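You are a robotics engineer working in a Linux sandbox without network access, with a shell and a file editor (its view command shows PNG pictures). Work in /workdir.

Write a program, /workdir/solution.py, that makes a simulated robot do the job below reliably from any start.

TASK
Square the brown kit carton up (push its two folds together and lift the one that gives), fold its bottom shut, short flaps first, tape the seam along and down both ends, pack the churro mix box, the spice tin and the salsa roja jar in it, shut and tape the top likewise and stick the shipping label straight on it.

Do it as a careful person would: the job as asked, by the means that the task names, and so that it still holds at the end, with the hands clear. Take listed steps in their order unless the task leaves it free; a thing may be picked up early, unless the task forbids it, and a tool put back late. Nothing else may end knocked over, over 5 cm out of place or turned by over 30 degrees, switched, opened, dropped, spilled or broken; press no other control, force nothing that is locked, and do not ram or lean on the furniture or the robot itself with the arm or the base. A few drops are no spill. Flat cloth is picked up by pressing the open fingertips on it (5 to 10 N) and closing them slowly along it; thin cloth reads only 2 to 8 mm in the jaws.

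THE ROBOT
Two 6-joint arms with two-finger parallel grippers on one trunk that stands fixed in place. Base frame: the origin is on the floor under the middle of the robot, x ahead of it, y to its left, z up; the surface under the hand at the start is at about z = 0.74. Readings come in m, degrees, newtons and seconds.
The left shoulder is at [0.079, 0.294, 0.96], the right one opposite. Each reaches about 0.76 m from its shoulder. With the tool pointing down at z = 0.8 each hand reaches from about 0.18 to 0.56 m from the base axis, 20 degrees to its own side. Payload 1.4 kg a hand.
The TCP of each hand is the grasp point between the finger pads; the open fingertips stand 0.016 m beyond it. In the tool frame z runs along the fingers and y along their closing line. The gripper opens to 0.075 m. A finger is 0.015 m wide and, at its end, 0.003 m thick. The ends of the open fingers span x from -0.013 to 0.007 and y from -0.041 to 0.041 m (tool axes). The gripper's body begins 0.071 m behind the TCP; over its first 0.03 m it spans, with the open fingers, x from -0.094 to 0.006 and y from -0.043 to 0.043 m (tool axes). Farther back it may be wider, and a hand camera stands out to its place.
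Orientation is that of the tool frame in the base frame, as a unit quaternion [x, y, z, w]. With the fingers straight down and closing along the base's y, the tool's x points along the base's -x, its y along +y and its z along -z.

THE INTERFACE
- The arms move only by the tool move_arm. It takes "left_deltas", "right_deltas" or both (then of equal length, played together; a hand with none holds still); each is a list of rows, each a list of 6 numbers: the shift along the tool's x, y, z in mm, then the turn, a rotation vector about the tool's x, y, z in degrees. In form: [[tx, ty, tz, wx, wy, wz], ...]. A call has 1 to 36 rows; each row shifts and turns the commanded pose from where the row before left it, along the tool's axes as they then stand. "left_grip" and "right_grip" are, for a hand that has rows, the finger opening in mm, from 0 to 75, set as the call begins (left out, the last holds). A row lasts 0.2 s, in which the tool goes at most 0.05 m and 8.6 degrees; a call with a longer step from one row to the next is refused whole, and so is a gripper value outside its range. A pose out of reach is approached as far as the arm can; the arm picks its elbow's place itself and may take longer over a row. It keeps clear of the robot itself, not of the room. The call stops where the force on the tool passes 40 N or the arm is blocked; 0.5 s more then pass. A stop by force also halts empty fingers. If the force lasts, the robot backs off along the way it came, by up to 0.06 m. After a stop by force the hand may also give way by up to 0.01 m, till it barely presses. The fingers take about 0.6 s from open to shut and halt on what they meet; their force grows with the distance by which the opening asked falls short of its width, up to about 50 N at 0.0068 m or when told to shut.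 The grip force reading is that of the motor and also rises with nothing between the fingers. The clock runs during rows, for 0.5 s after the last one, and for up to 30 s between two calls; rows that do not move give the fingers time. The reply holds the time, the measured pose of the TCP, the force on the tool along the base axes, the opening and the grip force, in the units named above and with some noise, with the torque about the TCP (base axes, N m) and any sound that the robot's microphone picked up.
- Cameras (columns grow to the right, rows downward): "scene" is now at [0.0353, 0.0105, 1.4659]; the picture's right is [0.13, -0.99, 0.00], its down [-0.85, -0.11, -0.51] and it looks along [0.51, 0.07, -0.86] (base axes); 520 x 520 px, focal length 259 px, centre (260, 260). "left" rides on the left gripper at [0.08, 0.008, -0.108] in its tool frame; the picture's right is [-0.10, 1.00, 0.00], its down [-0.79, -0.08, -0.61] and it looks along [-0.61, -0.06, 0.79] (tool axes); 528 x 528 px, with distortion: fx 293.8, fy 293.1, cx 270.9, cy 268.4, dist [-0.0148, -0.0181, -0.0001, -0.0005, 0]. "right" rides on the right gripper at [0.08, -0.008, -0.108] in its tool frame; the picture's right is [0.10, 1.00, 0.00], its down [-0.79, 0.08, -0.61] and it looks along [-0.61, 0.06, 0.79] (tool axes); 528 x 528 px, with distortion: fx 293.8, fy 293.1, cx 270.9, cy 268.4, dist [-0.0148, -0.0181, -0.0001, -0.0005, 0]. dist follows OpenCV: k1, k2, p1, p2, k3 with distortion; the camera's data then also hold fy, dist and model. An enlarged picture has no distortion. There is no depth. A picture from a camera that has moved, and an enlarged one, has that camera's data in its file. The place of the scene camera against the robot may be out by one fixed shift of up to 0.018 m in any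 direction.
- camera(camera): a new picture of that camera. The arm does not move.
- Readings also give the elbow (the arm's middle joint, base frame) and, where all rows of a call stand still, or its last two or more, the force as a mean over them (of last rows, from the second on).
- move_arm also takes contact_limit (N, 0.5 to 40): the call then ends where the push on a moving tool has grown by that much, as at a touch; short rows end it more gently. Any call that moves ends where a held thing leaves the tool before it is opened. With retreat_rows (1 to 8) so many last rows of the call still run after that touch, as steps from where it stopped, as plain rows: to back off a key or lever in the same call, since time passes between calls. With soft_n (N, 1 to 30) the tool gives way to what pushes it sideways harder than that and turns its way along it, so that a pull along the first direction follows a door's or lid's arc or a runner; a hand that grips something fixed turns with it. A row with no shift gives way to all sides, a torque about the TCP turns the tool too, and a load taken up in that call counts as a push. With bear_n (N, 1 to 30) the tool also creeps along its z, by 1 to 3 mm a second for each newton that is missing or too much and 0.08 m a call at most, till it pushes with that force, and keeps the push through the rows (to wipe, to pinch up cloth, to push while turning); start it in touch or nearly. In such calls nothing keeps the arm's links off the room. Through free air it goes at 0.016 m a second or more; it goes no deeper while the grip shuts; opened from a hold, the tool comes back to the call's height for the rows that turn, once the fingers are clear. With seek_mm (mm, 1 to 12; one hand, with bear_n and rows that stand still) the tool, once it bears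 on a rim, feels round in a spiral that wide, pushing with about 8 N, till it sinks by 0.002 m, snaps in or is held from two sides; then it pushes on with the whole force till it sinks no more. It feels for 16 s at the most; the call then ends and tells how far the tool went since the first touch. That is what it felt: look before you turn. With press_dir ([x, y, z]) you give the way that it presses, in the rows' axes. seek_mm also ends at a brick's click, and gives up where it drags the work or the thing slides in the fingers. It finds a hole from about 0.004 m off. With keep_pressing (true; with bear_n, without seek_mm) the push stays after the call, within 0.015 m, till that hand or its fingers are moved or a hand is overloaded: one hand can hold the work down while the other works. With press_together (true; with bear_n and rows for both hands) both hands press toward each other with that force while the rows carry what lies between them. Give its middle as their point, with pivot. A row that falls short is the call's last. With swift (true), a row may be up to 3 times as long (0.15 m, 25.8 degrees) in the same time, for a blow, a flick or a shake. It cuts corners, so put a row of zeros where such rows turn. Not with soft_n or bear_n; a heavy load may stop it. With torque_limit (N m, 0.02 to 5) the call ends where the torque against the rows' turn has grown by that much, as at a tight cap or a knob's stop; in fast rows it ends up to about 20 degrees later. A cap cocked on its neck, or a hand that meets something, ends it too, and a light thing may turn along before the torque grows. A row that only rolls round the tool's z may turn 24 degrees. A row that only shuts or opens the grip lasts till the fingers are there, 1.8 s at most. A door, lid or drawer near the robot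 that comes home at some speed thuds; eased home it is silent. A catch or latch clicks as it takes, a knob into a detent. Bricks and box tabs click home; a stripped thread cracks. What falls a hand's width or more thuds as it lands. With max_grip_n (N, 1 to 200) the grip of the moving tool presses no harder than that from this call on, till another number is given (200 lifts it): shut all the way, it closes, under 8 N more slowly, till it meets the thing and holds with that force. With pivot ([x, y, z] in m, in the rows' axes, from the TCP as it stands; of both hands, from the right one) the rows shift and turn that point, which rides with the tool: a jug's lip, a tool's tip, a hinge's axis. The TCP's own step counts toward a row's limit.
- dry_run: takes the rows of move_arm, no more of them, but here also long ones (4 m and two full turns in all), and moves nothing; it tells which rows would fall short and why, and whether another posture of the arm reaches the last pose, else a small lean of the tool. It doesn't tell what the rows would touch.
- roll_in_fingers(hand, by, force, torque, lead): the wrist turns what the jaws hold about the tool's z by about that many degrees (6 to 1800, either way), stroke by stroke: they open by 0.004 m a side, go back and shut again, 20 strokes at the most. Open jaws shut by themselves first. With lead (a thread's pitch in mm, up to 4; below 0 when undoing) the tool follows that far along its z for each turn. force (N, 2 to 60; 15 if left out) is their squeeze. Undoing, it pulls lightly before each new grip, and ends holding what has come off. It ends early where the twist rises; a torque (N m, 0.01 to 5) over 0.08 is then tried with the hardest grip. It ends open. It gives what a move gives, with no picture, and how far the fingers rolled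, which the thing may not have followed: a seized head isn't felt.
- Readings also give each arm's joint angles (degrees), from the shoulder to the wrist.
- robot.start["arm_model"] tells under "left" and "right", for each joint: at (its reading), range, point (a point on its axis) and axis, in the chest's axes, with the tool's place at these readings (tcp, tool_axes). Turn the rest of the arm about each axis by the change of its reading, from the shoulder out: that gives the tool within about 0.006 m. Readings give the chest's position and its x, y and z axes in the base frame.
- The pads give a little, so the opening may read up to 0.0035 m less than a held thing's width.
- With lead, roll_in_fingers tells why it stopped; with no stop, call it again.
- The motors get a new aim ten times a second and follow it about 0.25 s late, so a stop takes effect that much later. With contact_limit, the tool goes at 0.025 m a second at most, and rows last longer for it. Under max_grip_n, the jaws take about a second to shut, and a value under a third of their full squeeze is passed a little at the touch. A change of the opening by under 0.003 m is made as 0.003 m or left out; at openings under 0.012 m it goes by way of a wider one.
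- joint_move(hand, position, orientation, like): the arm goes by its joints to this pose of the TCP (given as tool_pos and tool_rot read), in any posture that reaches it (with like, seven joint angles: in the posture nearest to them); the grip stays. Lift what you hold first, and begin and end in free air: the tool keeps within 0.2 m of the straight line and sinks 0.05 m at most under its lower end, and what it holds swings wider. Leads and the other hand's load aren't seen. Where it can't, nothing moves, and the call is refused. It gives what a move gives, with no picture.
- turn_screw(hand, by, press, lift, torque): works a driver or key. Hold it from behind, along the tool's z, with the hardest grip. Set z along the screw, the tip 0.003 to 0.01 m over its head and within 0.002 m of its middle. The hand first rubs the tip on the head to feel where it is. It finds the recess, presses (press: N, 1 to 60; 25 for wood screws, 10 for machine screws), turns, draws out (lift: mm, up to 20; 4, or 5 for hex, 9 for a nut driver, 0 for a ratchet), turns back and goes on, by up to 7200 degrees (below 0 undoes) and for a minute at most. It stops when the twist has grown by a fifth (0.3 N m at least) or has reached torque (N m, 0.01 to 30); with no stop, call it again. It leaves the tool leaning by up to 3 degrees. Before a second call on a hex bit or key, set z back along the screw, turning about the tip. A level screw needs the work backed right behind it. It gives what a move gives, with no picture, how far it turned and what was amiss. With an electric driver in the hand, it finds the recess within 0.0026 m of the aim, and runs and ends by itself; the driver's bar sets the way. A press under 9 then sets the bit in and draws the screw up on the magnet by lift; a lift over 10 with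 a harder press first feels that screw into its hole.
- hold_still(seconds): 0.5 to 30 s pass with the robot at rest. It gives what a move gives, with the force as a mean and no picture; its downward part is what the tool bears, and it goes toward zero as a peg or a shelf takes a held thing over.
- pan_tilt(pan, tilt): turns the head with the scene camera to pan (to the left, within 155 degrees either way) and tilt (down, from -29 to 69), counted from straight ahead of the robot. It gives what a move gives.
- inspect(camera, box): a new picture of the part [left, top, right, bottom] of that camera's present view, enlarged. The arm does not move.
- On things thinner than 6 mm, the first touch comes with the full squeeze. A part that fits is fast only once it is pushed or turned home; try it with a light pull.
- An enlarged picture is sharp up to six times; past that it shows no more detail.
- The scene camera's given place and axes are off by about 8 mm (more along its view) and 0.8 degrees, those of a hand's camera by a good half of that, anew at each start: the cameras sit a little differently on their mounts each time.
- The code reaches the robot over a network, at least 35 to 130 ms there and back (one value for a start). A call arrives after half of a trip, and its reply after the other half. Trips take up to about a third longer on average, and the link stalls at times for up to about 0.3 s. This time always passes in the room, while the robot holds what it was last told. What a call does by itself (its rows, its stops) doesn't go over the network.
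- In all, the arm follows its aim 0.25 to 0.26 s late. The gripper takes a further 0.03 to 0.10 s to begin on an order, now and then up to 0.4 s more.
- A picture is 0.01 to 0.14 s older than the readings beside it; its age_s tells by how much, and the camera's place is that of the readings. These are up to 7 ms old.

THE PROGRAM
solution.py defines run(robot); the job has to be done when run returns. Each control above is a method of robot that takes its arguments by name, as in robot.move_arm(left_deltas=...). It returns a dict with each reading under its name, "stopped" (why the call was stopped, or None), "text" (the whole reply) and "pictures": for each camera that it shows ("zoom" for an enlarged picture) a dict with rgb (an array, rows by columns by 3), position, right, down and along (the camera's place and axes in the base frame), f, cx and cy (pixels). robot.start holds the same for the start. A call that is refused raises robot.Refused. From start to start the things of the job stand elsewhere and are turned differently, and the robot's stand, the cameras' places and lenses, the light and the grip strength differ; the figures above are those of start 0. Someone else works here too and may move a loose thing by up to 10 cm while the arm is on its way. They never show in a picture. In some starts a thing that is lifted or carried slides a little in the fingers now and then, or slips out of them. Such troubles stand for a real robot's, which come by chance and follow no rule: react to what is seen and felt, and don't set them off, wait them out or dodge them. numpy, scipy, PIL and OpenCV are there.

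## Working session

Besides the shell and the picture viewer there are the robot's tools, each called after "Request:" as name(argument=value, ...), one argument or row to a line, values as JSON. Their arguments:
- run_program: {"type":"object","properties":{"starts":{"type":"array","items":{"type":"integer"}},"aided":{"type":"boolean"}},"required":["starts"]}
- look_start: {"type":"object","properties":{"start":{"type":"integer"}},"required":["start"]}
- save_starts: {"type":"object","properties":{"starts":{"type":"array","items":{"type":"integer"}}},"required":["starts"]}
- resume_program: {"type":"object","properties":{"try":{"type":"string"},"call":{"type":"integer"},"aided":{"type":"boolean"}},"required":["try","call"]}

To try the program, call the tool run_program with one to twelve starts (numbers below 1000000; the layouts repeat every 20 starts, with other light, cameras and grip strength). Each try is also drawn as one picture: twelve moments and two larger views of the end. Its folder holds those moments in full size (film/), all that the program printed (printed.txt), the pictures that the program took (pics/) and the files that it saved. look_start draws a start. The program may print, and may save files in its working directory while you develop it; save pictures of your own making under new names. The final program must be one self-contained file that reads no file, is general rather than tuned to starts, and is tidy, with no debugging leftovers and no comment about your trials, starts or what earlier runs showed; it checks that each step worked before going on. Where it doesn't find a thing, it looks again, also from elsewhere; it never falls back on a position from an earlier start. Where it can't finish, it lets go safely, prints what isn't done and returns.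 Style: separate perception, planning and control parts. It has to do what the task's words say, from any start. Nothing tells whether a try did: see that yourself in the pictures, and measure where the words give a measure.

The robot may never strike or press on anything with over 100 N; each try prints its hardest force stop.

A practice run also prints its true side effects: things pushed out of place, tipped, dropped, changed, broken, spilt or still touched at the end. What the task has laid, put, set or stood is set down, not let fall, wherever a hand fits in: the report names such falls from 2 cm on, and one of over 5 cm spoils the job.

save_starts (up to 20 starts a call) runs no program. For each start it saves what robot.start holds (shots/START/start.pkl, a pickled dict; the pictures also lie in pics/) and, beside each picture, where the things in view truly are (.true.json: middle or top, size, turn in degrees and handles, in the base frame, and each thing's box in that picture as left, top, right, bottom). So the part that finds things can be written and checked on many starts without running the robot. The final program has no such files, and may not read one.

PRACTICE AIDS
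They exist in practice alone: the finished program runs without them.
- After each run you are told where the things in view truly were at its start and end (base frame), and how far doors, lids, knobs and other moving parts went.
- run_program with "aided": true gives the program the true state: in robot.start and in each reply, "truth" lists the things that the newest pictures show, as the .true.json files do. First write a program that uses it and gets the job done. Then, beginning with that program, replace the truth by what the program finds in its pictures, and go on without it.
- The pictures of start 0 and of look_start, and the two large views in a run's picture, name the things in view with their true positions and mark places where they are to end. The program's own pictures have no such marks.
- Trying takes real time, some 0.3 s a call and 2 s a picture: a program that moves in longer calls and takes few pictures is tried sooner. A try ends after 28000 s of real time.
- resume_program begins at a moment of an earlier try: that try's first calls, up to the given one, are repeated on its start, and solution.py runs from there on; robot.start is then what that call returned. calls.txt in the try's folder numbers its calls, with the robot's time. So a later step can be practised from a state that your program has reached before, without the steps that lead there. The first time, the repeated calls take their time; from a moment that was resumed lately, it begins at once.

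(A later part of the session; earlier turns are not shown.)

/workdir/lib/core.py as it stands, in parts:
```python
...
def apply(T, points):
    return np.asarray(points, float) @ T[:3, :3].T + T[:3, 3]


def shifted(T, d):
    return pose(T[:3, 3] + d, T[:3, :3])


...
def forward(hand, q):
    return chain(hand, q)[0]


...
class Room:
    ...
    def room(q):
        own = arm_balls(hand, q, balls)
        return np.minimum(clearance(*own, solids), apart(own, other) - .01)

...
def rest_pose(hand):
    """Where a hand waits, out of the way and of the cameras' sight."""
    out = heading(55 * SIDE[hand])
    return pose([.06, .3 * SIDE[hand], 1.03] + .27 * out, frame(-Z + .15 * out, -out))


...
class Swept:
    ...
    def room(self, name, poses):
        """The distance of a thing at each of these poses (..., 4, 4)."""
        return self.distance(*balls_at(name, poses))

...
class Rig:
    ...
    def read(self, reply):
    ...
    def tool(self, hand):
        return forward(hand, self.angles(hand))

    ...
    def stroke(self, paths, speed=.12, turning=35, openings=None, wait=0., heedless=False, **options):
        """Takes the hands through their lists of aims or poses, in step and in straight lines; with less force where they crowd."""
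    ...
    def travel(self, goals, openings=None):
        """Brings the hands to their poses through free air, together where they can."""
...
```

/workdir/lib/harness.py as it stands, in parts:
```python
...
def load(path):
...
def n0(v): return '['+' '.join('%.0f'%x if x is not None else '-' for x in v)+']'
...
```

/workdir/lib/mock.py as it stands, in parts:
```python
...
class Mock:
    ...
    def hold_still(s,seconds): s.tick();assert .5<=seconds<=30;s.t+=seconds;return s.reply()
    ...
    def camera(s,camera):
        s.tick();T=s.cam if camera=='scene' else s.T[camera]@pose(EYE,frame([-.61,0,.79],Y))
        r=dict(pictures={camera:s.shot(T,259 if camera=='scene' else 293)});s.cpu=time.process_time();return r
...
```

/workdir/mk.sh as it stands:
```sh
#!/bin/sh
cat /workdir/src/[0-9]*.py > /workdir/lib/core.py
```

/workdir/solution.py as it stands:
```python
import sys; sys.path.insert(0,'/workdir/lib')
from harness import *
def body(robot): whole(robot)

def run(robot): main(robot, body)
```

View /workdir/m.png

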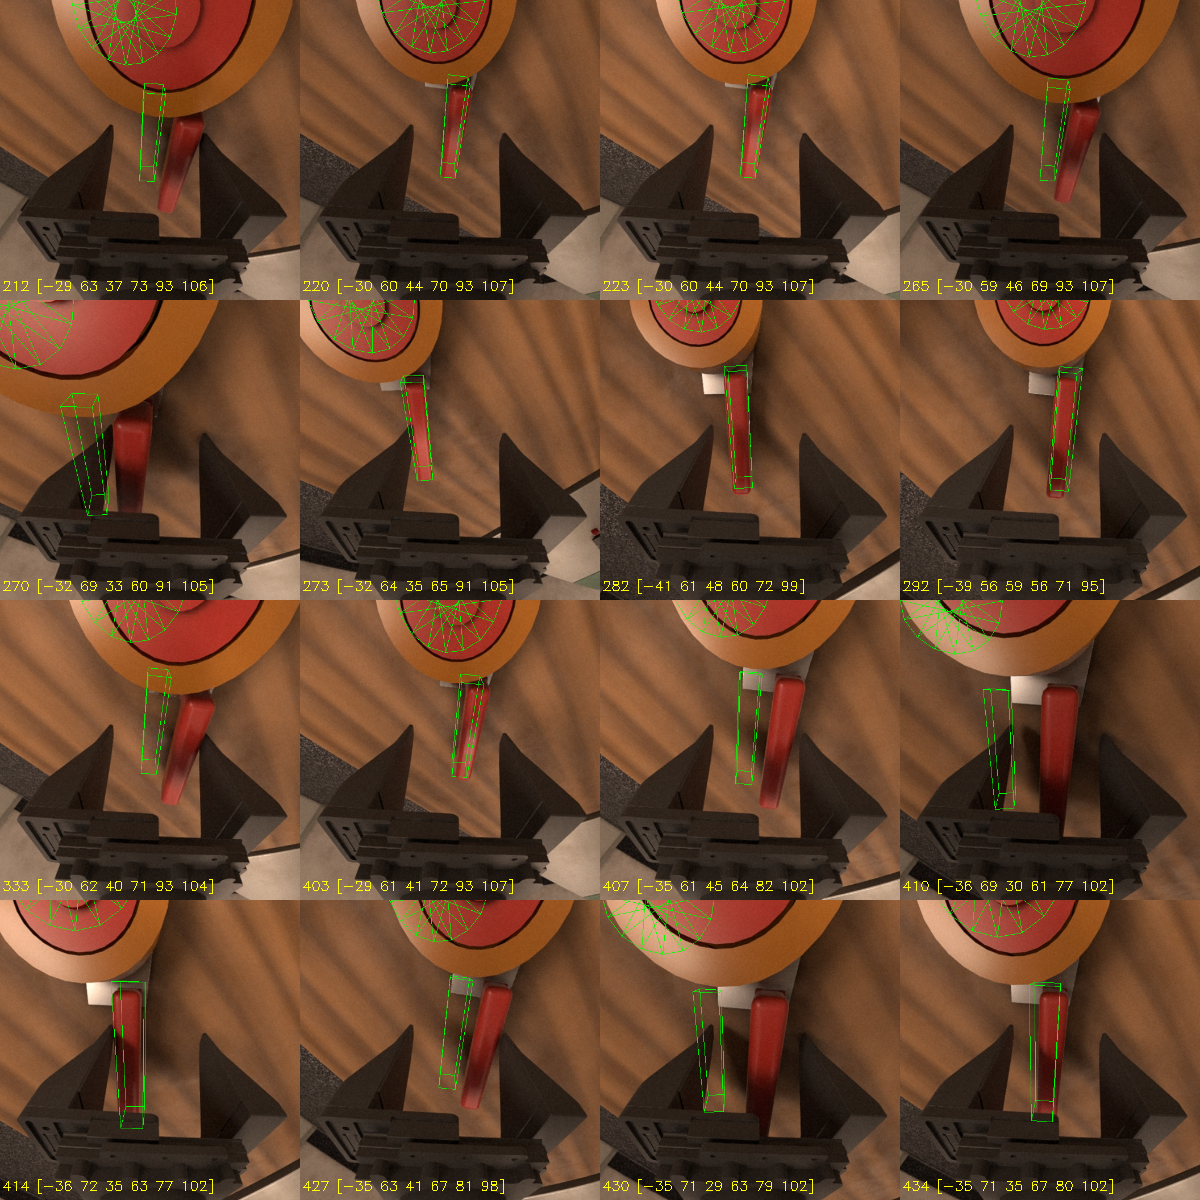

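```bash
cd /workdir; cat > /tmp/a.py <<'E'
import sys;sys.path.insert(0,'/workdir/lib')
from harness import *
rows=[]
for d in sorted(glob.glob('runs/06[0-5]_start*')):
    ms={LEFT:[],RIGHT:[]}
    for p in sorted(glob.glob(d+'/view_*.pkl')):
        v,truth,names,state=pickle.load(open(p,'rb'))
        if v['camera'] in ms: ms[v['camera']].append((p[-7:-4],v['mount'],v['readings'][v['camera']],names[-2:]))
    for h,l in ms.items():
        if len(l)<3: continue
        med=np.median([m[1][:3,3] for m in l],0)
        for n,m,q,names in l: rows.append((np.linalg.norm(m[:3,3]-med)*1e3,d[5:],h,n,q,names))
rows.sort(key=lambda r:-r[0])
print(len(rows))
for r in rows[:45]: print('%.1f'%r[0],r[1],r[2],r[3],n0(r[4]),r[5])
q3=np.array([r[4][2] for r in rows]);mv=np.array([r[0] for r in rows])
for a in range(20,130,10): 
    s=(q3>=a)&(q3<a+10)
    if s.any(): print(a,s.sum(),np.percentile(mv[s],[50,90,100]).round(1))
E
python /tmp/a.py
```

```text
1180
20.3 065_start31 right 410 [-36 69 30 61 77 102] ['drive', 'logged']
18.9 065_start31 right 270 [-32 69 33 60 91 105] ['drive', 'logged']
18.3 065_start31 right 430 [-35 71 29 63 79 102] ['drive', 'logged']
6.1 065_start31 right 414 [-36 72 35 63 77 102] ['drive', 'logged']
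5.1 065_start31 right 434 [-35 71 35 67 80 102] ['drive', 'logged']
3.5 063_start10 right 197 [-31 56 53 68 92 101] ['take_gun', 'take']
3.3 063_start32 right 019 [-48 -13 145 18 54 100] ['attempt', 'survey']
3.3 065_start31 right 446 [-34 59 49 59 62 -78] ['carry', 'take']
3.1 063_start32 right 581 [-53 28 108 61 13 104] ['ends', 'hsnap']
3.1 065_start31 right 273 [-32 64 35 65 91 105] ['drive', 'logged']
3.0 065_start5 right 423 [-32 63 42 76 91 99] ['take_gun', 'take']
2.9 065_start31 right 333 [-30 62 40 71 93 104] ['take_gun', 'take']
2.9 064_start2 right 085 [-5 -27 132 -18 81 10] ['body', 'look']
2.8 065_start31 right 212 [-29 63 37 73 93 106] ['take_gun', 'take']
2.8 061_start2 right 021 [-50 31 97 60 46 102] ['attempt', 'survey']
2.6 065_start23 right 567 [-36 44 85 71 17 95] ['ends', 'hsnap']
2.6 065_start22 right 021 [-53 -28 153 27 52 95] ['attempt', 'survey']
2.5 065_start23 right 021 [-29 29 83 72 65 103] ['attempt', 'survey']
2.5 063_start20 right 266 [-57 43 78 61 92 108] ['take_gun', 'take']
2.5 065_start22 right 225 [-50 68 32 81 90 99] ['take_gun', 'take']
2.4 065_start22 right 018 [-29 5 99 63 75 76] ['attempt', 'survey']
2.4 063_start32 right 205 [-13 -31 119 61 58 37] ['sight_carton', 'look_from']
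2.4 065_start38 right 043 [61 53 64 31 90 2] ['carry', 'put']
2.4 064_start2 right 024 [-41 52 62 53 73 -50] ['carry', 'take']
2.3 065_start23 right 196 [-5 -35 137 -17 83 10] ['bring_gun', 'gun_has_pivoted']
2.3 063_start24 right 138 [-32 67 34 80 93 102] ['take_gun', 'take']
2.3 065_start5 right 257 [-32 62 44 74 91 99] ['seal', 'put']
2.3 065_start5 right 019 [-45 4 123 26 52 84] ['attempt', 'survey']
2.2 063_start23 right 009 [-7 -44 152 32 82 -102] ['attempt', 'survey']
2.2 063_start38 right 603 [7 -1 101 58 74 13] ['sight_carton', 'look_from']
2.2 060_start2 right 021 [-50 31 97 60 46 102] ['attempt', 'survey']
2.2 065_start7 right 051 [-21 46 73 60 90 -43] ['carry', 'take']
2.2 065_start21 right 405 [-50 62 42 73 94 100] ['take_gun', 'take']
2.2 065_start28 right 018 [-55 -8 140 22 51 92] ['attempt', 'survey']
2.2 061_start31 left 017 [31 5 145 -25 71 85] ['attempt', 'survey']
2.2 063_start32 right 016 [-30 17 83 66 74 75] ['attempt', 'survey']
2.2 065_start31 left 033 [-4 47 84 17 55 -55] ['carry', 'put']
2.2 065_start23 right 241 [64 28 104 -50 151 -30] ['put', 'gun_has_pivoted']
2.2 065_start22 right 280 [-51 65 37 78 90 97] ['seal', 'put']
2.1 063_start24 right 021 [-21 7 104 72 74 101] ['attempt', 'survey']
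2.1 065_start36 right 168 [-15 -32 121 61 58 36] ['sight_carton', 'look_from']
2.1 063_start31 right 348 [-32 58 48 62 72 -76] ['carry', 'take']
2.1 061_start4 right 033 [1 19 153 -40 138 -44] ['carry', 'put']
2.1 065_start23 right 009 [-6 -45 153 32 82 -102] ['attempt', 'survey']
2.1 064_start5 right 019 [-45 4 123 26 51 84] ['attempt', 'survey']
20 2 [ 9.7 16.6 18.3]
30 52 [ 0.7  2.9 20.3]
40 133 [0.9 1.9 3.3]
50 80 [0.6 1.5 3.5]
60 86 [0.8 1.7 2.4]
70 113 [0.8 1.4 2.5]
80 116 [0.7 1.3 2.6]
90 111 [0.9 1.8 2.8]
100 124 [0.8 1.7 3.1]
110 77 [0.8 1.5 2.4]
120 84 [1.  1.6 2.3]
```

```bash
cd /workdir; cat > /tmp/a.py <<'E'
import sys;sys.path.insert(0,'/workdir/lib')
from harness import *
for d in sorted(glob.glob('runs/06[135]_start*')):
    L=open(d+'/log.txt').read();out=[]
    for p in sorted(glob.glob(d+'/view_*.pkl')):
        v,truth,names,state=pickle.load(open(p,'rb'))
        if v['camera']!='scene' and names[-1]=='take':
            n=int(p[-7:-4]);m=re.findall(r'\[%d \d+s\]  confirm (\w+) +(\w+) \[.*?\] (\[.*?\])'%n,L)
            q=v['readings'][v['camera']]
            if m and (q[2]<52 or m[-1][1]!='True'): out.append(f"{n}{m[-1][0][:2]}:q{q[0]:.0f},{q[2]:.0f},{q[5]:.0f}{m[-1][2] if m[-1][1]=='True' else 'F'}")
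    print(d[5:],' '.join(out))
E
python /tmp/a.py; grep -c "blocked" runs/06[135]_start*/log.txt | grep -v ":0"; grep -h -B1 -A1 "blocked" runs/06[135]_start*/log.txt | cut -c1-150 | head -30
```

```text
061_start17 
061_start2 
061_start31 35ta:q-50,50,100[-28 -10 -2]
061_start4 
061_start7 
063_start10 422ta:q-30,48,103[-20 -6 -1] 538ta:q-26,38,-73F
063_start13 
063_start20 
063_start23 
063_start24 138ta:q-32,34,102[-4 -2 1] 369ta:q-33,38,101[-2 -1 1] 463ta:q-34,44,-79[4 3 1]
063_start31 348ta:q-32,48,-76F
063_start32 207ta:q-40,40,-99[-1 6 0] 446ta:q-39,49,-97[-0 7 0] 563ta:q-34,51,87[-10 -9 0]
063_start35 164ta:q-31,48,103[-13 0 1] 377ta:q-31,50,103[-12 1 1] 472ta:q-27,45,-72[-7 4 1]
063_start38 94ta:q-65,42,92[-16 -7 -1] 605ta:q-53,42,97[-9 -8 -1]
063_start39 146ta:q-22,43,-97[4 6 0] 293sa:q-2,45,-95[1 -1 0] 390ta:q-22,43,-96[4 6 1] 491ta:q-22,46,80[0 0 0]
063_start5 182ta:q-32,32,100[-9 -8 0] 405ta:q-34,40,98[-8 -6 -0] 455ta:q-34,39,97[-8 -6 -0]
063_start6 75ta:q-50,50,-86[4 7 2] 204ta:q-23,30,94[-2 -2 1] 301sa:q10,40,44[-3 -0 -0] 415ta:q-24,34,93[-1 -0 0]
065_start19 
065_start21 24ch:q32,42,-73[-7 -5 -1] 166ta:q-49,42,101[-18 -6 -0] 405ta:q-50,42,100[-18 -6 -0] 515ta:q-56,50,-85[-9 -0 -0]
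065_start22 225ta:q-50,32,99[-13 -5 -0] 662ta:q-52,44,-82[1 2 1]
065_start23 179ta:q-33,48,-93[-11 -6 -0] 428ta:q-33,44,-93[-10 -4 0] 548ta:q-33,41,87[-14 -18 -1]
065_start28 172ta:q-55,43,97[-7 -2 0] 252ch:q11,49,12[-3 -2 0] 379ta:q-56,38,96[-6 -1 0] 574ta:q-46,52,-74[-0 1 0] 583ta:q-46,51,-74[-0 1 0] 594ta:q-45,49,-74[-0 1 0] 603ta:q-45,49,-74[-1 2 -1] 612ta:q-45,49,-74[-1 1 -1] 623ta:q-45,48,-74[-1 1 -0] 632ta:q-45,49,-74[-1 1 -1] 641ta:q-45,48,-74[-1 1 -0] 652ta:q-45,48,-74[-2 0 -0] 661ta:q-45,47,-74[-0 1 -0] 670ta:q-45,48,-74[-1 1 -0] 680ta:q-45,46,-75[-2 1 -0] 689ta:q-45,46,-74[-1 2 -0] 698ta:q-45,44,-74[-1 1 0]
065_start31 212ta:q-29,37,106F 265ta:q-30,46,107[2 -32 -2] 282ta:q-41,48,99[-24 -11 0] 333ta:q-30,40,104F 407ta:q-35,45,102[13 -35 -2] 420ta:q-34,52,-75F 427ta:q-35,41,98[10 -32 -2] 440ta:q-34,53,-75F 446ta:q-34,49,-78F
065_start34 177ta:q-50,47,101[-4 1 1] 285sa:q6,48,97[-11 8 -0] 383ta:q-51,50,100[-3 2 1]
065_start36 64ta:q-25,48,-33[9 5 -0] 73ta:q-25,46,-33[9 6 0] 82ta:q-25,48,-33[9 5 -0] 170ta:q-24,48,98[-2 -1 0] 257sp:q4,111,-7F 384ta:q-26,49,95[-1 -1 0] 484ta:q-27,49,-84[9 16 0]
065_start37 
065_start38 86ta:q-64,40,93[-15 -7 -0] 266ta:q-54,52,97[-10 -7 -1] 383sp:q6,124,-53F 523ta:q-53,48,98[-10 -7 -1] 592ta:q-67,50,84[-16 -8 -1]
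065_start5 44ch:q24,52,-52[-3 3 -1] 185ta:q-31,36,101[-10 -9 -0] 293sp:q-5,109,-95F 423ta:q-32,42,99[-9 -7 -0]
065_start7 22ch:q31,93,-7F
runs/061_start31/log.txt:7
runs/065_start31/log.txt:5
[35 72s]  confirm tape  True [367 -684 29] [-28 -10 -2]
  !stopped move_arm stopped in row 21 (right hand): the arm was blocked; the commanded pose is now the measured one
[39]  text: stops so far: 1
[39 82s] FAIL _run_module_as_main/_run_code/blocking/travel stopped in row 21 (right hand): the arm was blocked; the commanded pose is now the measure
[41 82s] travel stopped in row 21 (right hand): the arm was blocked; the commanded pose is now the measured one
  !stopped move_arm stopped in row 4 (right hand): the arm was blocked; the commanded pose is now the measured one
[42]  text: stops so far: 2
[42 84s] plain up 4 2.2s stopped in row 4 (righ [6 -0 -51] [-0 0 -3]
  !stopped move_arm stopped in row 10 (right hand): the arm was blocked; the commanded pose is now the measured one
[43 87s] plain up+still 10 3.1s stopped in row 10 (rig [7 -0 -50] [-0 0 -3]
  !stopped move_arm stopped in row 28 (right hand): the arm was blocked; the commanded pose is now the measured one
[44 94s] plain slow 28 6.7s stopped in row 28 (rig [5 -0 -47] [1 -0 -3]
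  !stopped move_arm stopped in row 4 (right hand): the arm was blocked; the commanded pose is now the measured one
Traceback (most recent call last):
--
[216 358s]  confirm tape  found [487 -556 42] [-17 -7 0]
  !stopped move_arm stopped in row 7 (right hand): the arm was blocked; the commanded pose is now the measured one
[217]  text: stops so far: 1
  !stopped move_arm stopped in row 4 (left hand): the arm was blocked (hand on something outside); the commanded pose is now the measured one
[218]  text: stops so far: 2
[218 364s] FAIL take/travel/drive/halt stopped in row 4 (left hand): the arm was blocked (hand on something outside); the commanded pose is now the m
[223 364s] FAIL stroke/along/command/reaching a pose is out of the right arm's reach
--
[366 538s] bear [-98 100 2] -10  at [104 7 16] true [114 21 15] box[7 12 1] F [-1 4 -6] e [8 6 -2]
  !stopped move_arm stopped in row 2 (right hand): the arm was blocked; the commanded pose is now the measured one
[379 549s] FAIL bear/stroke/drive/halt stopped in row 2 (right hand): the arm was blocked; the commanded pose is now the measured one
[403 575s]  confirm tape  True [508 -564 43] [-15 -13 -1]
```

```bash
cd /workdir; cat build.sh; cat > dev/osc.py <<'E'
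def body(robot):
    b=Job(robot);rig=b.rig;b.room.solids['unknown']=UNKNOWN
    rig.travel({h:rest_pose(h) for h in HANDS},dict.fromkeys(HANDS,OPEN))
    def show(tag,T,n,kind):
        out=[]
        for _ in range(n):
            r=robot.camera(camera='right') if kind=='c' else robot.hold_still(seconds=.5)
            rig.read(r);d=(rig.tool(RIGHT)[:3,3]-T[:3,3])*1e3
            out.append('%.2f:%s q%s'%(r['clock']%100,n0(d),n0(rig.readings[RIGHT][1:4])))
        say(tag,' '.join(out))
    for q in ([-30,48,44,82,93,107],[-30,42,60,72,93,107],[-30,52,36,84,93,0],[-30,52,44,45,93,107]):
        T=forward(RIGHT,np.array(q,float));say(q,T[:3,3])
        try:
            rig.travel({RIGHT:T});show('swift',T,9,'c');show('hold',T,5,'h')
            D=shifted(T,-.04*Z);rig.stroke({RIGHT:[D]});show('down',D,7,'c');show('hold',D,3,'h')
            rig.stroke({RIGHT:[T]},speed=.04);show('slow',T,4,'h')
        except Failure as e: say('fail',e);show('after',T,4,'h')
        try: rig.travel({RIGHT:rest_pose(RIGHT)})
        except Failure as e: say('fail',e)
E
./build.sh dev/osc.py
```

```text
#!/bin/sh
/workdir/mk.sh
( echo "import sys; sys.path.insert(0,'/workdir/lib')"; echo "from harness import *"; cat $1; echo; echo "def run(robot): main(robot, body)" ) > /workdir/solution.py
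```

Request:
run_program(
  starts=[31],
  aided=true,
)

```text
start 31: the program ran to its end; ended at 5 s after 4 calls; force stops 0; side effects: none; picture: runs/066_start31/film.png
truly, at the start (base frame, m): churro mix box middle [0.493, 0.223, 0.759], turned -29.0 degrees; brown kit carton inside top [0.474, -0.186, 0.818], turned -106.0 degrees; spice tin middle [0.515, 0.047, 0.756], turned -58.0 degrees; salsa roja jar middle [0.389, -0.048, 0.76], turned -86.0 degrees; shipping label middle [0.648, 0.03, 0.815], turned -74.0 degrees; brown kit carton front bottom flap middle [0.432, -0.174, 0.742], turned to 0.0 degrees (shut 90.0, open 0.0); brown kit carton back bottom flap middle [0.391, -0.318, 0.751], turned to 0.0 degrees (shut 90.0, open 0.0); brown kit carton left bottom flap middle [0.445, -0.141, 0.748], turned to 0.0 degrees (shut 90.0, open 0.0); brown kit carton back wall middle [0.477, -0.342, 0.751], turned to 178.0 degrees (shut 90.0, open 0.0); brown kit carton left wall middle [0.527, -0.164, 0.748], turned to 2.0 degrees (shut 90.0, open 0.0); brown kit carton front top flap middle [0.603, -0.221, 0.742], turned to 0.0 degrees (shut 90.0, open 0.0); brown kit carton back top flap middle [0.563, -0.366, 0.751], turned to 0.0 degrees (shut 90.0, open 0.0); brown kit carton left top flap middle [0.608, -0.186, 0.748], turned to 0.0 degrees (shut 90.0, open 0.0); label feeder middle [0.673, 0.038, 0.777], turned -74.0 degrees
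truly, at the end (base frame, m): churro mix box middle [0.493, 0.223, 0.759], turned -29.0 degrees; brown kit carton inside top [0.474, -0.186, 0.818], turned -106.0 degrees; spice tin middle [0.515, 0.047, 0.756], turned -58.0 degrees; salsa roja jar middle [0.389, -0.048, 0.76], turned -86.0 degrees; shipping label middle [0.648, 0.03, 0.815], turned -74.0 degrees; red tape gun middle [0.554, -0.572, 0.769], turned 3.0 degrees; brown kit carton back top flap middle [0.563, -0.366, 0.751], turned to 0.0 degrees (shut 90.0, open 0.0); brown kit carton back wall middle [0.477, -0.342, 0.751], turned to 178.0 degrees (shut 90.0, open 0.0); brown kit carton back bottom flap middle [0.391, -0.318, 0.751], turned to 0.0 degrees (shut 90.0, open 0.0); brown kit carton front top flap middle [0.603, -0.221, 0.742], turned to 0.0 degrees (shut 90.0, open 0.0); brown kit carton left top flap middle [0.608, -0.186, 0.748], turned to 0.0 degrees (shut 90.0, open 0.0); brown kit carton left wall middle [0.527, -0.164, 0.748], turned to 2.0 degrees (shut 90.0, open 0.0); folded teal t-shirt middle [0.526, 0.588, 0.791], turned -90.0 degrees; brown kit carton front bottom flap middle [0.432, -0.174, 0.742], turned to 0.0 degrees (shut 90.0, open 0.0); folded teal t-shirt middle [0.528, 0.595, 0.771], turned -89.0 degrees; folded teal t-shirt middle [0.516, 0.589, 0.75], turned -91.0 degrees
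truly, parts that move: brown kit carton front bottom flap turns from 90 (shut) to 0 (open) degrees: 0 at the start, 0 to 0 on the way, 0 at the end; brown kit carton back bottom flap turns from 90 (shut) to 0 (open) degrees: 0 at the start, 0 to 0 on the way, 0 at the end; brown kit carton left bottom flap turns from 90 (shut) to 0 (open) degrees: 0 at the start, 0 to 0 on the way, 0 at the end; brown kit carton back wall turns from 90 (shut) to 0 (open) degrees: 178 at the start, 178 to 178 on the way, 178 at the end; brown kit carton left wall turns from 90 (shut) to 0 (open) degrees: 2 at the start, 2 to 2 on the way, 2 at the end; brown kit carton front top flap turns from 90 (shut) to 0 (open) degrees: 0 at the start, 0 to 0 on the way, 0 at the end; brown kit carton back top flap turns from 90 (shut) to 0 (open) degrees: 0 at the start, 0 to 0 on the way, 0 at the end; brown kit carton left top flap turns from 90 (shut) to 0 (open) degrees: 0 at the start, 0 to 0 on the way, 0 at the end
```

```bash
cd /workdir; cat runs/066_start31/log.txt | cut -c1-400
```

```text
[1 2s] [-30, 48, 44, 82, 93, 107] [ 0.511 -0.522  0.948]
Traceback (most recent call last):
  File "/workdir/lib/harness.py", line 64, in main
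    try: body(SPY)
         ~~~~^^^^^
  File "solution.py", line 16, in body
    rig.travel({RIGHT:T});show('swift',T,9,'c');show('hold',T,5,'h')
                          ~~~~^^^^^^^^^^^^^^^^^
  File "solution.py", line 10, in show
    rig.read(r);d=(rig.tool(RIGHT)[:3,3]-T[:3,3])*1e3
    ~~~~~~~~^^^
  File "/workdir/lib/core.py", line 2043, in read
    self.read_poses[hand] = pose(reply[hand + "_tool_pos"], Rotation.from_quat(reply[hand + "_tool_rot"]).as_matrix())
                                 ~~~~~^^^^^^^^^^^^^^^^^^^^
KeyError: 'left_tool_pos'
[4 5s] end
```

```bash
cd /workdir; python - <<'E'
s=open('dev/osc.py').read()
s=s.replace("""            rig.read(r);d=(rig.tool(RIGHT)[:3,3]-T[:3,3])*1e3
            out.append('%.2f:%s q%s'%(r['clock']%100,n0(d),n0(rig.readings[RIGHT][1:4])))
""","""            if kind=='c':
                p=r['pictures']['right'];out.append(n0((np.array(p['position'])-apply(T,[.08,-.008,-.108]))*1e3));cv2.imwrite(f'snap_{SPY.n:03d}.png',p['rgb'][...,::-1]);continue
            rig.read(r);d=(rig.tool(RIGHT)[:3,3]-T[:3,3])*1e3
            out.append('%.2f:%s q%s'%(r['clock']%100,n0(d),n0(rig.readings[RIGHT][1:4])))
""")
open('dev/osc.py','w').write(s)
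E
./build.sh dev/osc.py
```

```text
(no output)
```

Request:
run_program(
  starts=[31],
  aided=true,
)

```text
start 31: the program ran to its end; ended at 5 s after 4 calls; force stops 0; side effects: none; picture: runs/067_start31/film.png
truly, at the start (base frame, m): churro mix box middle [0.493, 0.223, 0.759], turned -29.0 degrees; brown kit carton inside top [0.474, -0.186, 0.818], turned -106.0 degrees; spice tin middle [0.515, 0.047, 0.756], turned -58.0 degrees; salsa roja jar middle [0.389, -0.048, 0.76], turned -86.0 degrees; shipping label middle [0.648, 0.03, 0.815], turned -74.0 degrees; brown kit carton front bottom flap middle [0.432, -0.174, 0.742], turned to 0.0 degrees (shut 90.0, open 0.0); brown kit carton back bottom flap middle [0.391, -0.318, 0.751], turned to 0.0 degrees (shut 90.0, open 0.0); brown kit carton left bottom flap middle [0.445, -0.141, 0.748], turned to 0.0 degrees (shut 90.0, open 0.0); brown kit carton back wall middle [0.477, -0.342, 0.751], turned to 178.0 degrees (shut 90.0, open 0.0); brown kit carton left wall middle [0.527, -0.164, 0.748], turned to 2.0 degrees (shut 90.0, open 0.0); brown kit carton front top flap middle [0.603, -0.221, 0.742], turned to 0.0 degrees (shut 90.0, open 0.0); brown kit carton back top flap middle [0.563, -0.366, 0.751], turned to 0.0 degrees (shut 90.0, open 0.0); brown kit carton left top flap middle [0.608, -0.186, 0.748], turned to 0.0 degrees (shut 90.0, open 0.0); label feeder middle [0.673, 0.038, 0.777], turned -74.0 degrees
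truly, at the end (base frame, m): churro mix box middle [0.493, 0.223, 0.759], turned -29.0 degrees; brown kit carton inside top [0.474, -0.186, 0.818], turned -106.0 degrees; spice tin middle [0.515, 0.047, 0.756], turned -58.0 degrees; salsa roja jar middle [0.389, -0.048, 0.76], turned -86.0 degrees; shipping label middle [0.648, 0.03, 0.815], turned -74.0 degrees; red tape gun middle [0.554, -0.572, 0.769], turned 3.0 degrees; brown kit carton back top flap middle [0.563, -0.366, 0.751], turned to 0.0 degrees (shut 90.0, open 0.0); brown kit carton back wall middle [0.477, -0.342, 0.751], turned to 178.0 degrees (shut 90.0, open 0.0); brown kit carton back bottom flap middle [0.391, -0.318, 0.751], turned to 0.0 degrees (shut 90.0, open 0.0); brown kit carton front top flap middle [0.603, -0.221, 0.742], turned to 0.0 degrees (shut 90.0, open 0.0); brown kit carton left top flap middle [0.608, -0.186, 0.748], turned to 0.0 degrees (shut 90.0, open 0.0); brown kit carton left wall middle [0.527, -0.164, 0.748], turned to 2.0 degrees (shut 90.0, open 0.0); folded teal t-shirt middle [0.526, 0.588, 0.791], turned -90.0 degrees; brown kit carton front bottom flap middle [0.432, -0.174, 0.742], turned to 0.0 degrees (shut 90.0, open 0.0); folded teal t-shirt middle [0.528, 0.595, 0.771], turned -89.0 degrees; folded teal t-shirt middle [0.516, 0.589, 0.75], turned -91.0 degrees
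truly, parts that move: brown kit carton front bottom flap turns from 90 (shut) to 0 (open) degrees: 0 at the start, 0 to 0 on the way, 0 at the end; brown kit carton back bottom flap turns from 90 (shut) to 0 (open) degrees: 0 at the start, 0 to 0 on the way, 0 at the end; brown kit carton left bottom flap turns from 90 (shut) to 0 (open) degrees: 0 at the start, 0 to 0 on the way, 0 at the end; brown kit carton back wall turns from 90 (shut) to 0 (open) degrees: 178 at the start, 178 to 178 on the way, 178 at the end; brown kit carton left wall turns from 90 (shut) to 0 (open) degrees: 2 at the start, 2 to 2 on the way, 2 at the end; brown kit carton front top flap turns from 90 (shut) to 0 (open) degrees: 0 at the start, 0 to 0 on the way, 0 at the end; brown kit carton back top flap turns from 90 (shut) to 0 (open) degrees: 0 at the start, 0 to 0 on the way, 0 at the end; brown kit carton left top flap turns from 90 (shut) to 0 (open) degrees: 0 at the start, 0 to 0 on the way, 0 at the end
```

```bash
cd /workdir; cat runs/067_start31/log.txt | cut -c1-400
```

```text
[1 2s] [-30, 48, 44, 82, 93, 107] [ 0.511 -0.522  0.948]
Traceback (most recent call last):
  File "/workdir/lib/harness.py", line 64, in main
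    try: body(SPY)
         ~~~~^^^^^
  File "solution.py", line 18, in body
    rig.travel({RIGHT:T});show('swift',T,9,'c');show('hold',T,5,'h')
                          ~~~~^^^^^^^^^^^^^^^^^
  File "solution.py", line 11, in show
    p=r['pictures']['right'];out.append(n0((np.array(p['position'])-apply(T,[.08,-.008,-.108]))*1e3));cv2.imwrite(f'snap_{SPY.n:03d}.png',p['rgb'][...,::-1]);continue
                                                                                                                          ^^^^^
AttributeError: 'NoneType' object has no attribute 'n'
[4 5s] end
```

```bash
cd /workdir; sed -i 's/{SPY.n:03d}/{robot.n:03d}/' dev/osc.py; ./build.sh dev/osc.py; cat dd
```

```text
#!/bin/sh
# dry runs, two at a time; prints failures and totals
cd /workdir; ./build.sh ${SCRIPT:-dev/full.py}
printf '%s\n' "$@" | xargs -P2 -I{} sh -c 'timeout 400 python dry.py {} > /tmp/d{}.txt 2>&1'
for s in "$@"; do grep -E "${PAT:-^==|FAIL|Error|core.py|False \[|found}" /tmp/d$s.txt | cut -c1-170 | head -${N:-12}; done
```

Request:
run_program(
  starts=[31],
  aided=true,
)

```text
start 31: the program ran to its end; ended at 76 s after 105 calls; force stops 0; side effects: none; picture: runs/068_start31/film.png
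truly, at the start (base frame, m): churro mix box middle [0.493, 0.223, 0.759], turned -29.0 degrees; brown kit carton inside top [0.474, -0.186, 0.818], turned -106.0 degrees; spice tin middle [0.515, 0.047, 0.756], turned -58.0 degrees; salsa roja jar middle [0.389, -0.048, 0.76], turned -86.0 degrees; shipping label middle [0.648, 0.03, 0.815], turned -74.0 degrees; brown kit carton front bottom flap middle [0.432, -0.174, 0.742], turned to 0.0 degrees (shut 90.0, open 0.0); brown kit carton back bottom flap middle [0.391, -0.318, 0.751], turned to 0.0 degrees (shut 90.0, open 0.0); brown kit carton left bottom flap middle [0.445, -0.141, 0.748], turned to 0.0 degrees (shut 90.0, open 0.0); brown kit carton back wall middle [0.477, -0.342, 0.751], turned to 178.0 degrees (shut 90.0, open 0.0); brown kit carton left wall middle [0.527, -0.164, 0.748], turned to 2.0 degrees (shut 90.0, open 0.0); brown kit carton front top flap middle [0.603, -0.221, 0.742], turned to 0.0 degrees (shut 90.0, open 0.0); brown kit carton back top flap middle [0.563, -0.366, 0.751], turned to 0.0 degrees (shut 90.0, open 0.0); brown kit carton left top flap middle [0.608, -0.186, 0.748], turned to 0.0 degrees (shut 90.0, open 0.0); label feeder middle [0.673, 0.038, 0.777], turned -74.0 degrees
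truly, at the end (base frame, m): churro mix box middle [0.493, 0.223, 0.759], turned -29.0 degrees; brown kit carton inside top [0.474, -0.186, 0.818], turned -106.0 degrees; spice tin middle [0.515, 0.047, 0.756], turned -58.0 degrees; salsa roja jar middle [0.389, -0.048, 0.76], turned -86.0 degrees; shipping label middle [0.648, 0.03, 0.815], turned -74.0 degrees; brown kit carton right bottom flap middle [0.386, -0.353, 0.744], turned to -0.0 degrees (shut 90.0, open 0.0); brown kit carton back bottom flap middle [0.391, -0.318, 0.751], turned to 0.0 degrees (shut 90.0, open 0.0); folded teal t-shirt middle [0.526, 0.588, 0.791], turned -90.0 degrees; brown kit carton right wall middle [0.468, -0.376, 0.744], turned to 2.0 degrees (shut 90.0, open 0.0); folded teal t-shirt middle [0.528, 0.595, 0.771], turned -89.0 degrees; brown kit carton back wall middle [0.477, -0.342, 0.751], turned to 178.0 degrees (shut 90.0, open 0.0); folded teal t-shirt middle [0.516, 0.589, 0.75], turned -91.0 degrees; red tape gun middle [0.554, -0.572, 0.769], turned 3.0 degrees
truly, parts that move: brown kit carton front bottom flap turns from 90 (shut) to 0 (open) degrees: 0 at the start, 0 to 0 on the way, 0 at the end; brown kit carton back bottom flap turns from 90 (shut) to 0 (open) degrees: 0 at the start, 0 to 0 on the way, 0 at the end; brown kit carton left bottom flap turns from 90 (shut) to 0 (open) degrees: 0 at the start, 0 to 0 on the way, 0 at the end; brown kit carton back wall turns from 90 (shut) to 0 (open) degrees: 178 at the start, 178 to 178 on the way, 178 at the end; brown kit carton left wall turns from 90 (shut) to 0 (open) degrees: 2 at the start, 2 to 2 on the way, 2 at the end; brown kit carton front top flap turns from 90 (shut) to 0 (open) degrees: 0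 at the start, 0 to 0 on the way, 0 at the end; brown kit carton back top flap turns from 90 (shut) to 0 (open) degrees: 0 at the start, 0 to 0 on the way, 0 at the end; brown kit carton left top flap turns from 90 (shut) to 0 (open) degrees: 0 at the start, 0 to 0 on the way, 0 at the end
```

```bash
cd /workdir; cat runs/068_start31/log.txt | cut -c1-400
```

```text
[1 2s] [-30, 48, 44, 82, 93, 107] [ 0.511 -0.522  0.948]
[12 5s] swift [12 -5 1] [12 -5 1] [12 -5 1] [12 -5 1] [12 -6 1] [12 -6 1] [12 -5 1] [12 -5 1] [12 -5 1]
[17 11s] hold 6.90:[24 -13 7] q[48 44 76] 8.00:[24 -13 7] q[48 44 76] 9.10:[24 -13 7] q[48 44 76] 10.20:[24 -13 7] q[48 44 76] 11.20:[24 -13 7] q[48 44 76]
[25 12s] down [2 -1 -1] [2 -0 -2] [2 -0 -2] [2 -0 -2] [2 -0 -2] [2 -0 -2] [2 -0 -2]
[28 16s] hold 14.10:[1 -1 -1] q[47 55 72] 15.20:[1 -1 -1] q[47 55 72] 16.20:[1 -1 -1] q[47 56 72]
[33 22s] slow 18.90:[22 -13 9] q[47 45 75] 20.00:[22 -13 9] q[47 45 75] 21.10:[22 -13 9] q[47 45 75] 22.20:[22 -13 9] q[47 45 75]
[34 24s] [-30, 42, 60, 72, 93, 107] [ 0.498 -0.515  0.924]
[44 26s] swift [0 1 -3] [-1 2 -6] [-1 2 -5] [-0 1 -4] [-0 1 -4] [-0 1 -4] [-0 1 -4] [-0 1 -4] [-0 1 -4]
[49 32s] hold 28.20:[-1 1 -3] q[42 61 72] 29.30:[-1 1 -3] q[42 61 72] 30.40:[-1 1 -3] q[42 61 72] 31.50:[-1 1 -3] q[42 61 72] 32.50:[-1 1 -2] q[42 61 72]
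[57 34s] down [0 1 -2] [0 1 -2] [0 1 -2] [0 1 -2] [0 1 -2] [0 1 -2] [0 1 -2]
[60 38s] hold 35.40:[-1 0 -0] q[43 68 63] 36.40:[-1 0 -0] q[43 68 63] 37.50:[-1 0 -0] q[43 68 63]
[65 43s] slow 40.20:[-1 -0 -0] q[42 60 72] 41.20:[-1 -0 -0] q[42 60 72] 42.30:[-1 -0 -0] q[42 60 72] 43.40:[-1 -0 -0] q[42 60 72]
[66 45s] [-30, 52, 36, 84, 93, 0] [ 0.455 -0.538  0.947]
[68 48s] fail the right hand does not arrive
[72 52s] after 49.10:[41 -22 -1] q[52 37 72] 50.20:[42 -24 2] q[52 36 73] 51.20:[42 -24 2] q[52 36 73] 52.30:[42 -24 2] q[52 36 73]
[73 54s] [-30, 52, 44, 45, 93, 107] [ 0.631 -0.591  0.976]
[83 56s] swift [0 -0 -7] [-0 1 -11] [-1 1 -15] [-1 1 -15] [-1 1 -14] [-1 1 -14] [-0 0 -12] [-0 0 -11] [-0 0 -11]
[88 63s] hold 58.30:[-1 0 -10] q[52 46 44] 59.40:[-1 0 -10] q[52 46 44] 60.50:[-1 0 -10] q[52 46 44] 61.50:[-1 0 -10] q[52 46 44] 62.60:[-1 0 -10] q[52 46 44]
[96 64s] down [1 -0 -7] [-0 -1 -7] [0 -0 -7] [0 -0 -7] [0 -0 -7] [0 -0 -7] [0 -0 -7]
[99 68s] hold 65.40:[-1 -1 -6] q[52 55 35] 66.50:[-1 -1 -6] q[52 55 35] 67.60:[-1 -1 -6] q[52 55 35]
[104 74s] slow 70.30:[-0 -0 5] q[51 45 44] 71.30:[-0 -0 5] q[51 45 44] 72.40:[-0 -0 5] q[51 45 44] 73.50:[-0 -0 5] q[51 45 44]
[105 76s] end
```

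```bash
cd /workdir; cat > /tmp/a.py <<'E'
import cv2,numpy as np,glob
fs=sorted(glob.glob('runs/068_start31/snap_*.png'));ims={int(f[-7:-4]):cv2.imread(f) for f in fs}
prev=None
for n,im in ims.items():
    g=cv2.cvtColor(im,cv2.COLOR_BGR2GRAY).astype(np.float32)[:200]
    if prev and prev[0]==n-1: print(n,np.round(cv2.phaseCorrelate(prev[1],g)[0],1),end=' ')
    else: print()
    prev=n,g
sel=[4,5,6,12,19,25,36,44,75,76,77,83]
cv2.imwrite('m.png',np.vstack([np.hstack([cv2.putText(cv2.resize(ims[n],(300,300)),str(n),(4,290),0,.6,(0,255,255),2) for n in sel[i:i+4]]) for i in (0,4,8)]))
E
python /tmp/a.py; ls shots | head -30; python - <<'E'
import pickle,glob
for s in (0,11):
    d=pickle.load(open(f'/workdir/shots/{s}/start.pkl','rb'));print(s,[ (j['range']) for j in d['arm_model']['right']['joints']] if 'joints' in d['arm_model']['right'] else d['arm_model']['right'])
E
```

```text
5 [-6.3 -0. ] 6 [-4.3  0.1] 7 [-4.3  0.3] 8 [-3.9  0.2] 9 [-0.  0.] 10 [-0. -0.] 11 [-0.1 -0. ] 12 [-0.3  0. ] 
20 [ 3.1 -0.1] 21 [0.6 0. ] 22 [ 0. -0.] 23 [ 0. -0.] 24 [0. 0.] 25 [ 0. -0.] 
37 [-1.2  0. ] 38 [-3.4 -0.1] 39 [-2.8  0.1] 40 [-0.2 -0. ] 41 [ 0. -0.] 42 [-0. -0.] 43 [-0.  0.] 44 [ 0. -0.] 
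52 [-0.  0.] 53 [0. 0.] 54 [ 0. -0.] 55 [0. 0.] 56 [0. 0.] 57 [-0. -0.] 
76 [ 0.  -0.1] 77 [-0.5  0. ] 78 [-4.   0.4] 79 [-5.9  0.7] 80 [-6.7  0.8] 81 [-4.2  0.5] 82 [-1.5  0.2] 83 [-0.  0.] 
91 [ 0.1 -0. ] 92 [-0.  0.] 93 [ 0. -0.] 94 [0. 0.] 95 [-0.  0.] 96 [ 0. -0.] 0
1
10
11
12
13
14
15
16
17
18
19
2
3
4
5
6
7
8
9
0 {'at': [35.99, 24.59, 0.0, 80.3, 75.3, 90.18, 35.88], 'range': [[-148.0, 173.0], [-88.0, 118.0], [0.0, 0.0], [2.0, 175.0], [-88.0, 88.0], [2.0, 178.0], [-118.0, 118.0]], 'point': [[0.06, -0.3, -0.0409], [0.0762, -0.2882, 0.0], [0.0762, -0.2882, 0.0], [0.1651, -0.2237, 0.2401], [0.3691, -0.0755, 0.2351], [0.4009, -0.0524, 0.1609], [0.3689, -0.0758, 0.1258]], 'axis': [[0.0, 0.0, 1.0], [-0.5876, 0.8092, 0.0], [0.0, 0.0, 0.0], [-0.5876, 0.8092, 0.0], [-0.5876, 0.8092, 0.0], [-0.8092, -0.5876, 0.0034], [-0.0008, -0.0046, -1.0]], 'slides': [False, False, False, False, False, False, False], 'tcp': [0.3248, -0.0765, -0.0052], 'tool_axes': [[-1.0, -0.0018, 0.0008], [-0.0018, 1.0, -0.0046], [-0.0008, -0.0046, -1.0]]}
11 {'at': [27.32, 9.49, 0.0, 90.77, 79.58, 89.55, 27.37], 'range': [[-148.0, 173.0], [-88.0, 118.0], [0.0, 0.0], [2.0, 175.0], [-88.0, 88.0], [2.0, 178.0], [-118.0, 118.0]], 'point': [[0.06, -0.3, -0.0409], [0.0778, -0.2908, 0.0], [0.0778, -0.2908, 0.0], [0.1164, -0.2708, 0.2604], [0.3401, -0.1553, 0.2758], [0.3754, -0.1371, 0.2019], [0.3403, -0.1549, 0.1665]], 'axis': [[0.0, 0.0, 1.0], [-0.459, 0.8885, 0.0], [0.0, 0.0, 0.0], [-0.459, 0.8885, 0.0], [-0.459, 0.8885, 0.0], [-0.8885, -0.459, -0.0029], [-0.001, 0.0083, -1.0]], 'slides': [False, False, False, False, False, False, False], 'tcp': [0.2961, -0.1538, 0.0356], 'tool_axes': [[-1.0, 0.0008, 0.001], [0.0008, 1.0, 0.0083], [-0.001, 0.0083, -1.0]]}
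```

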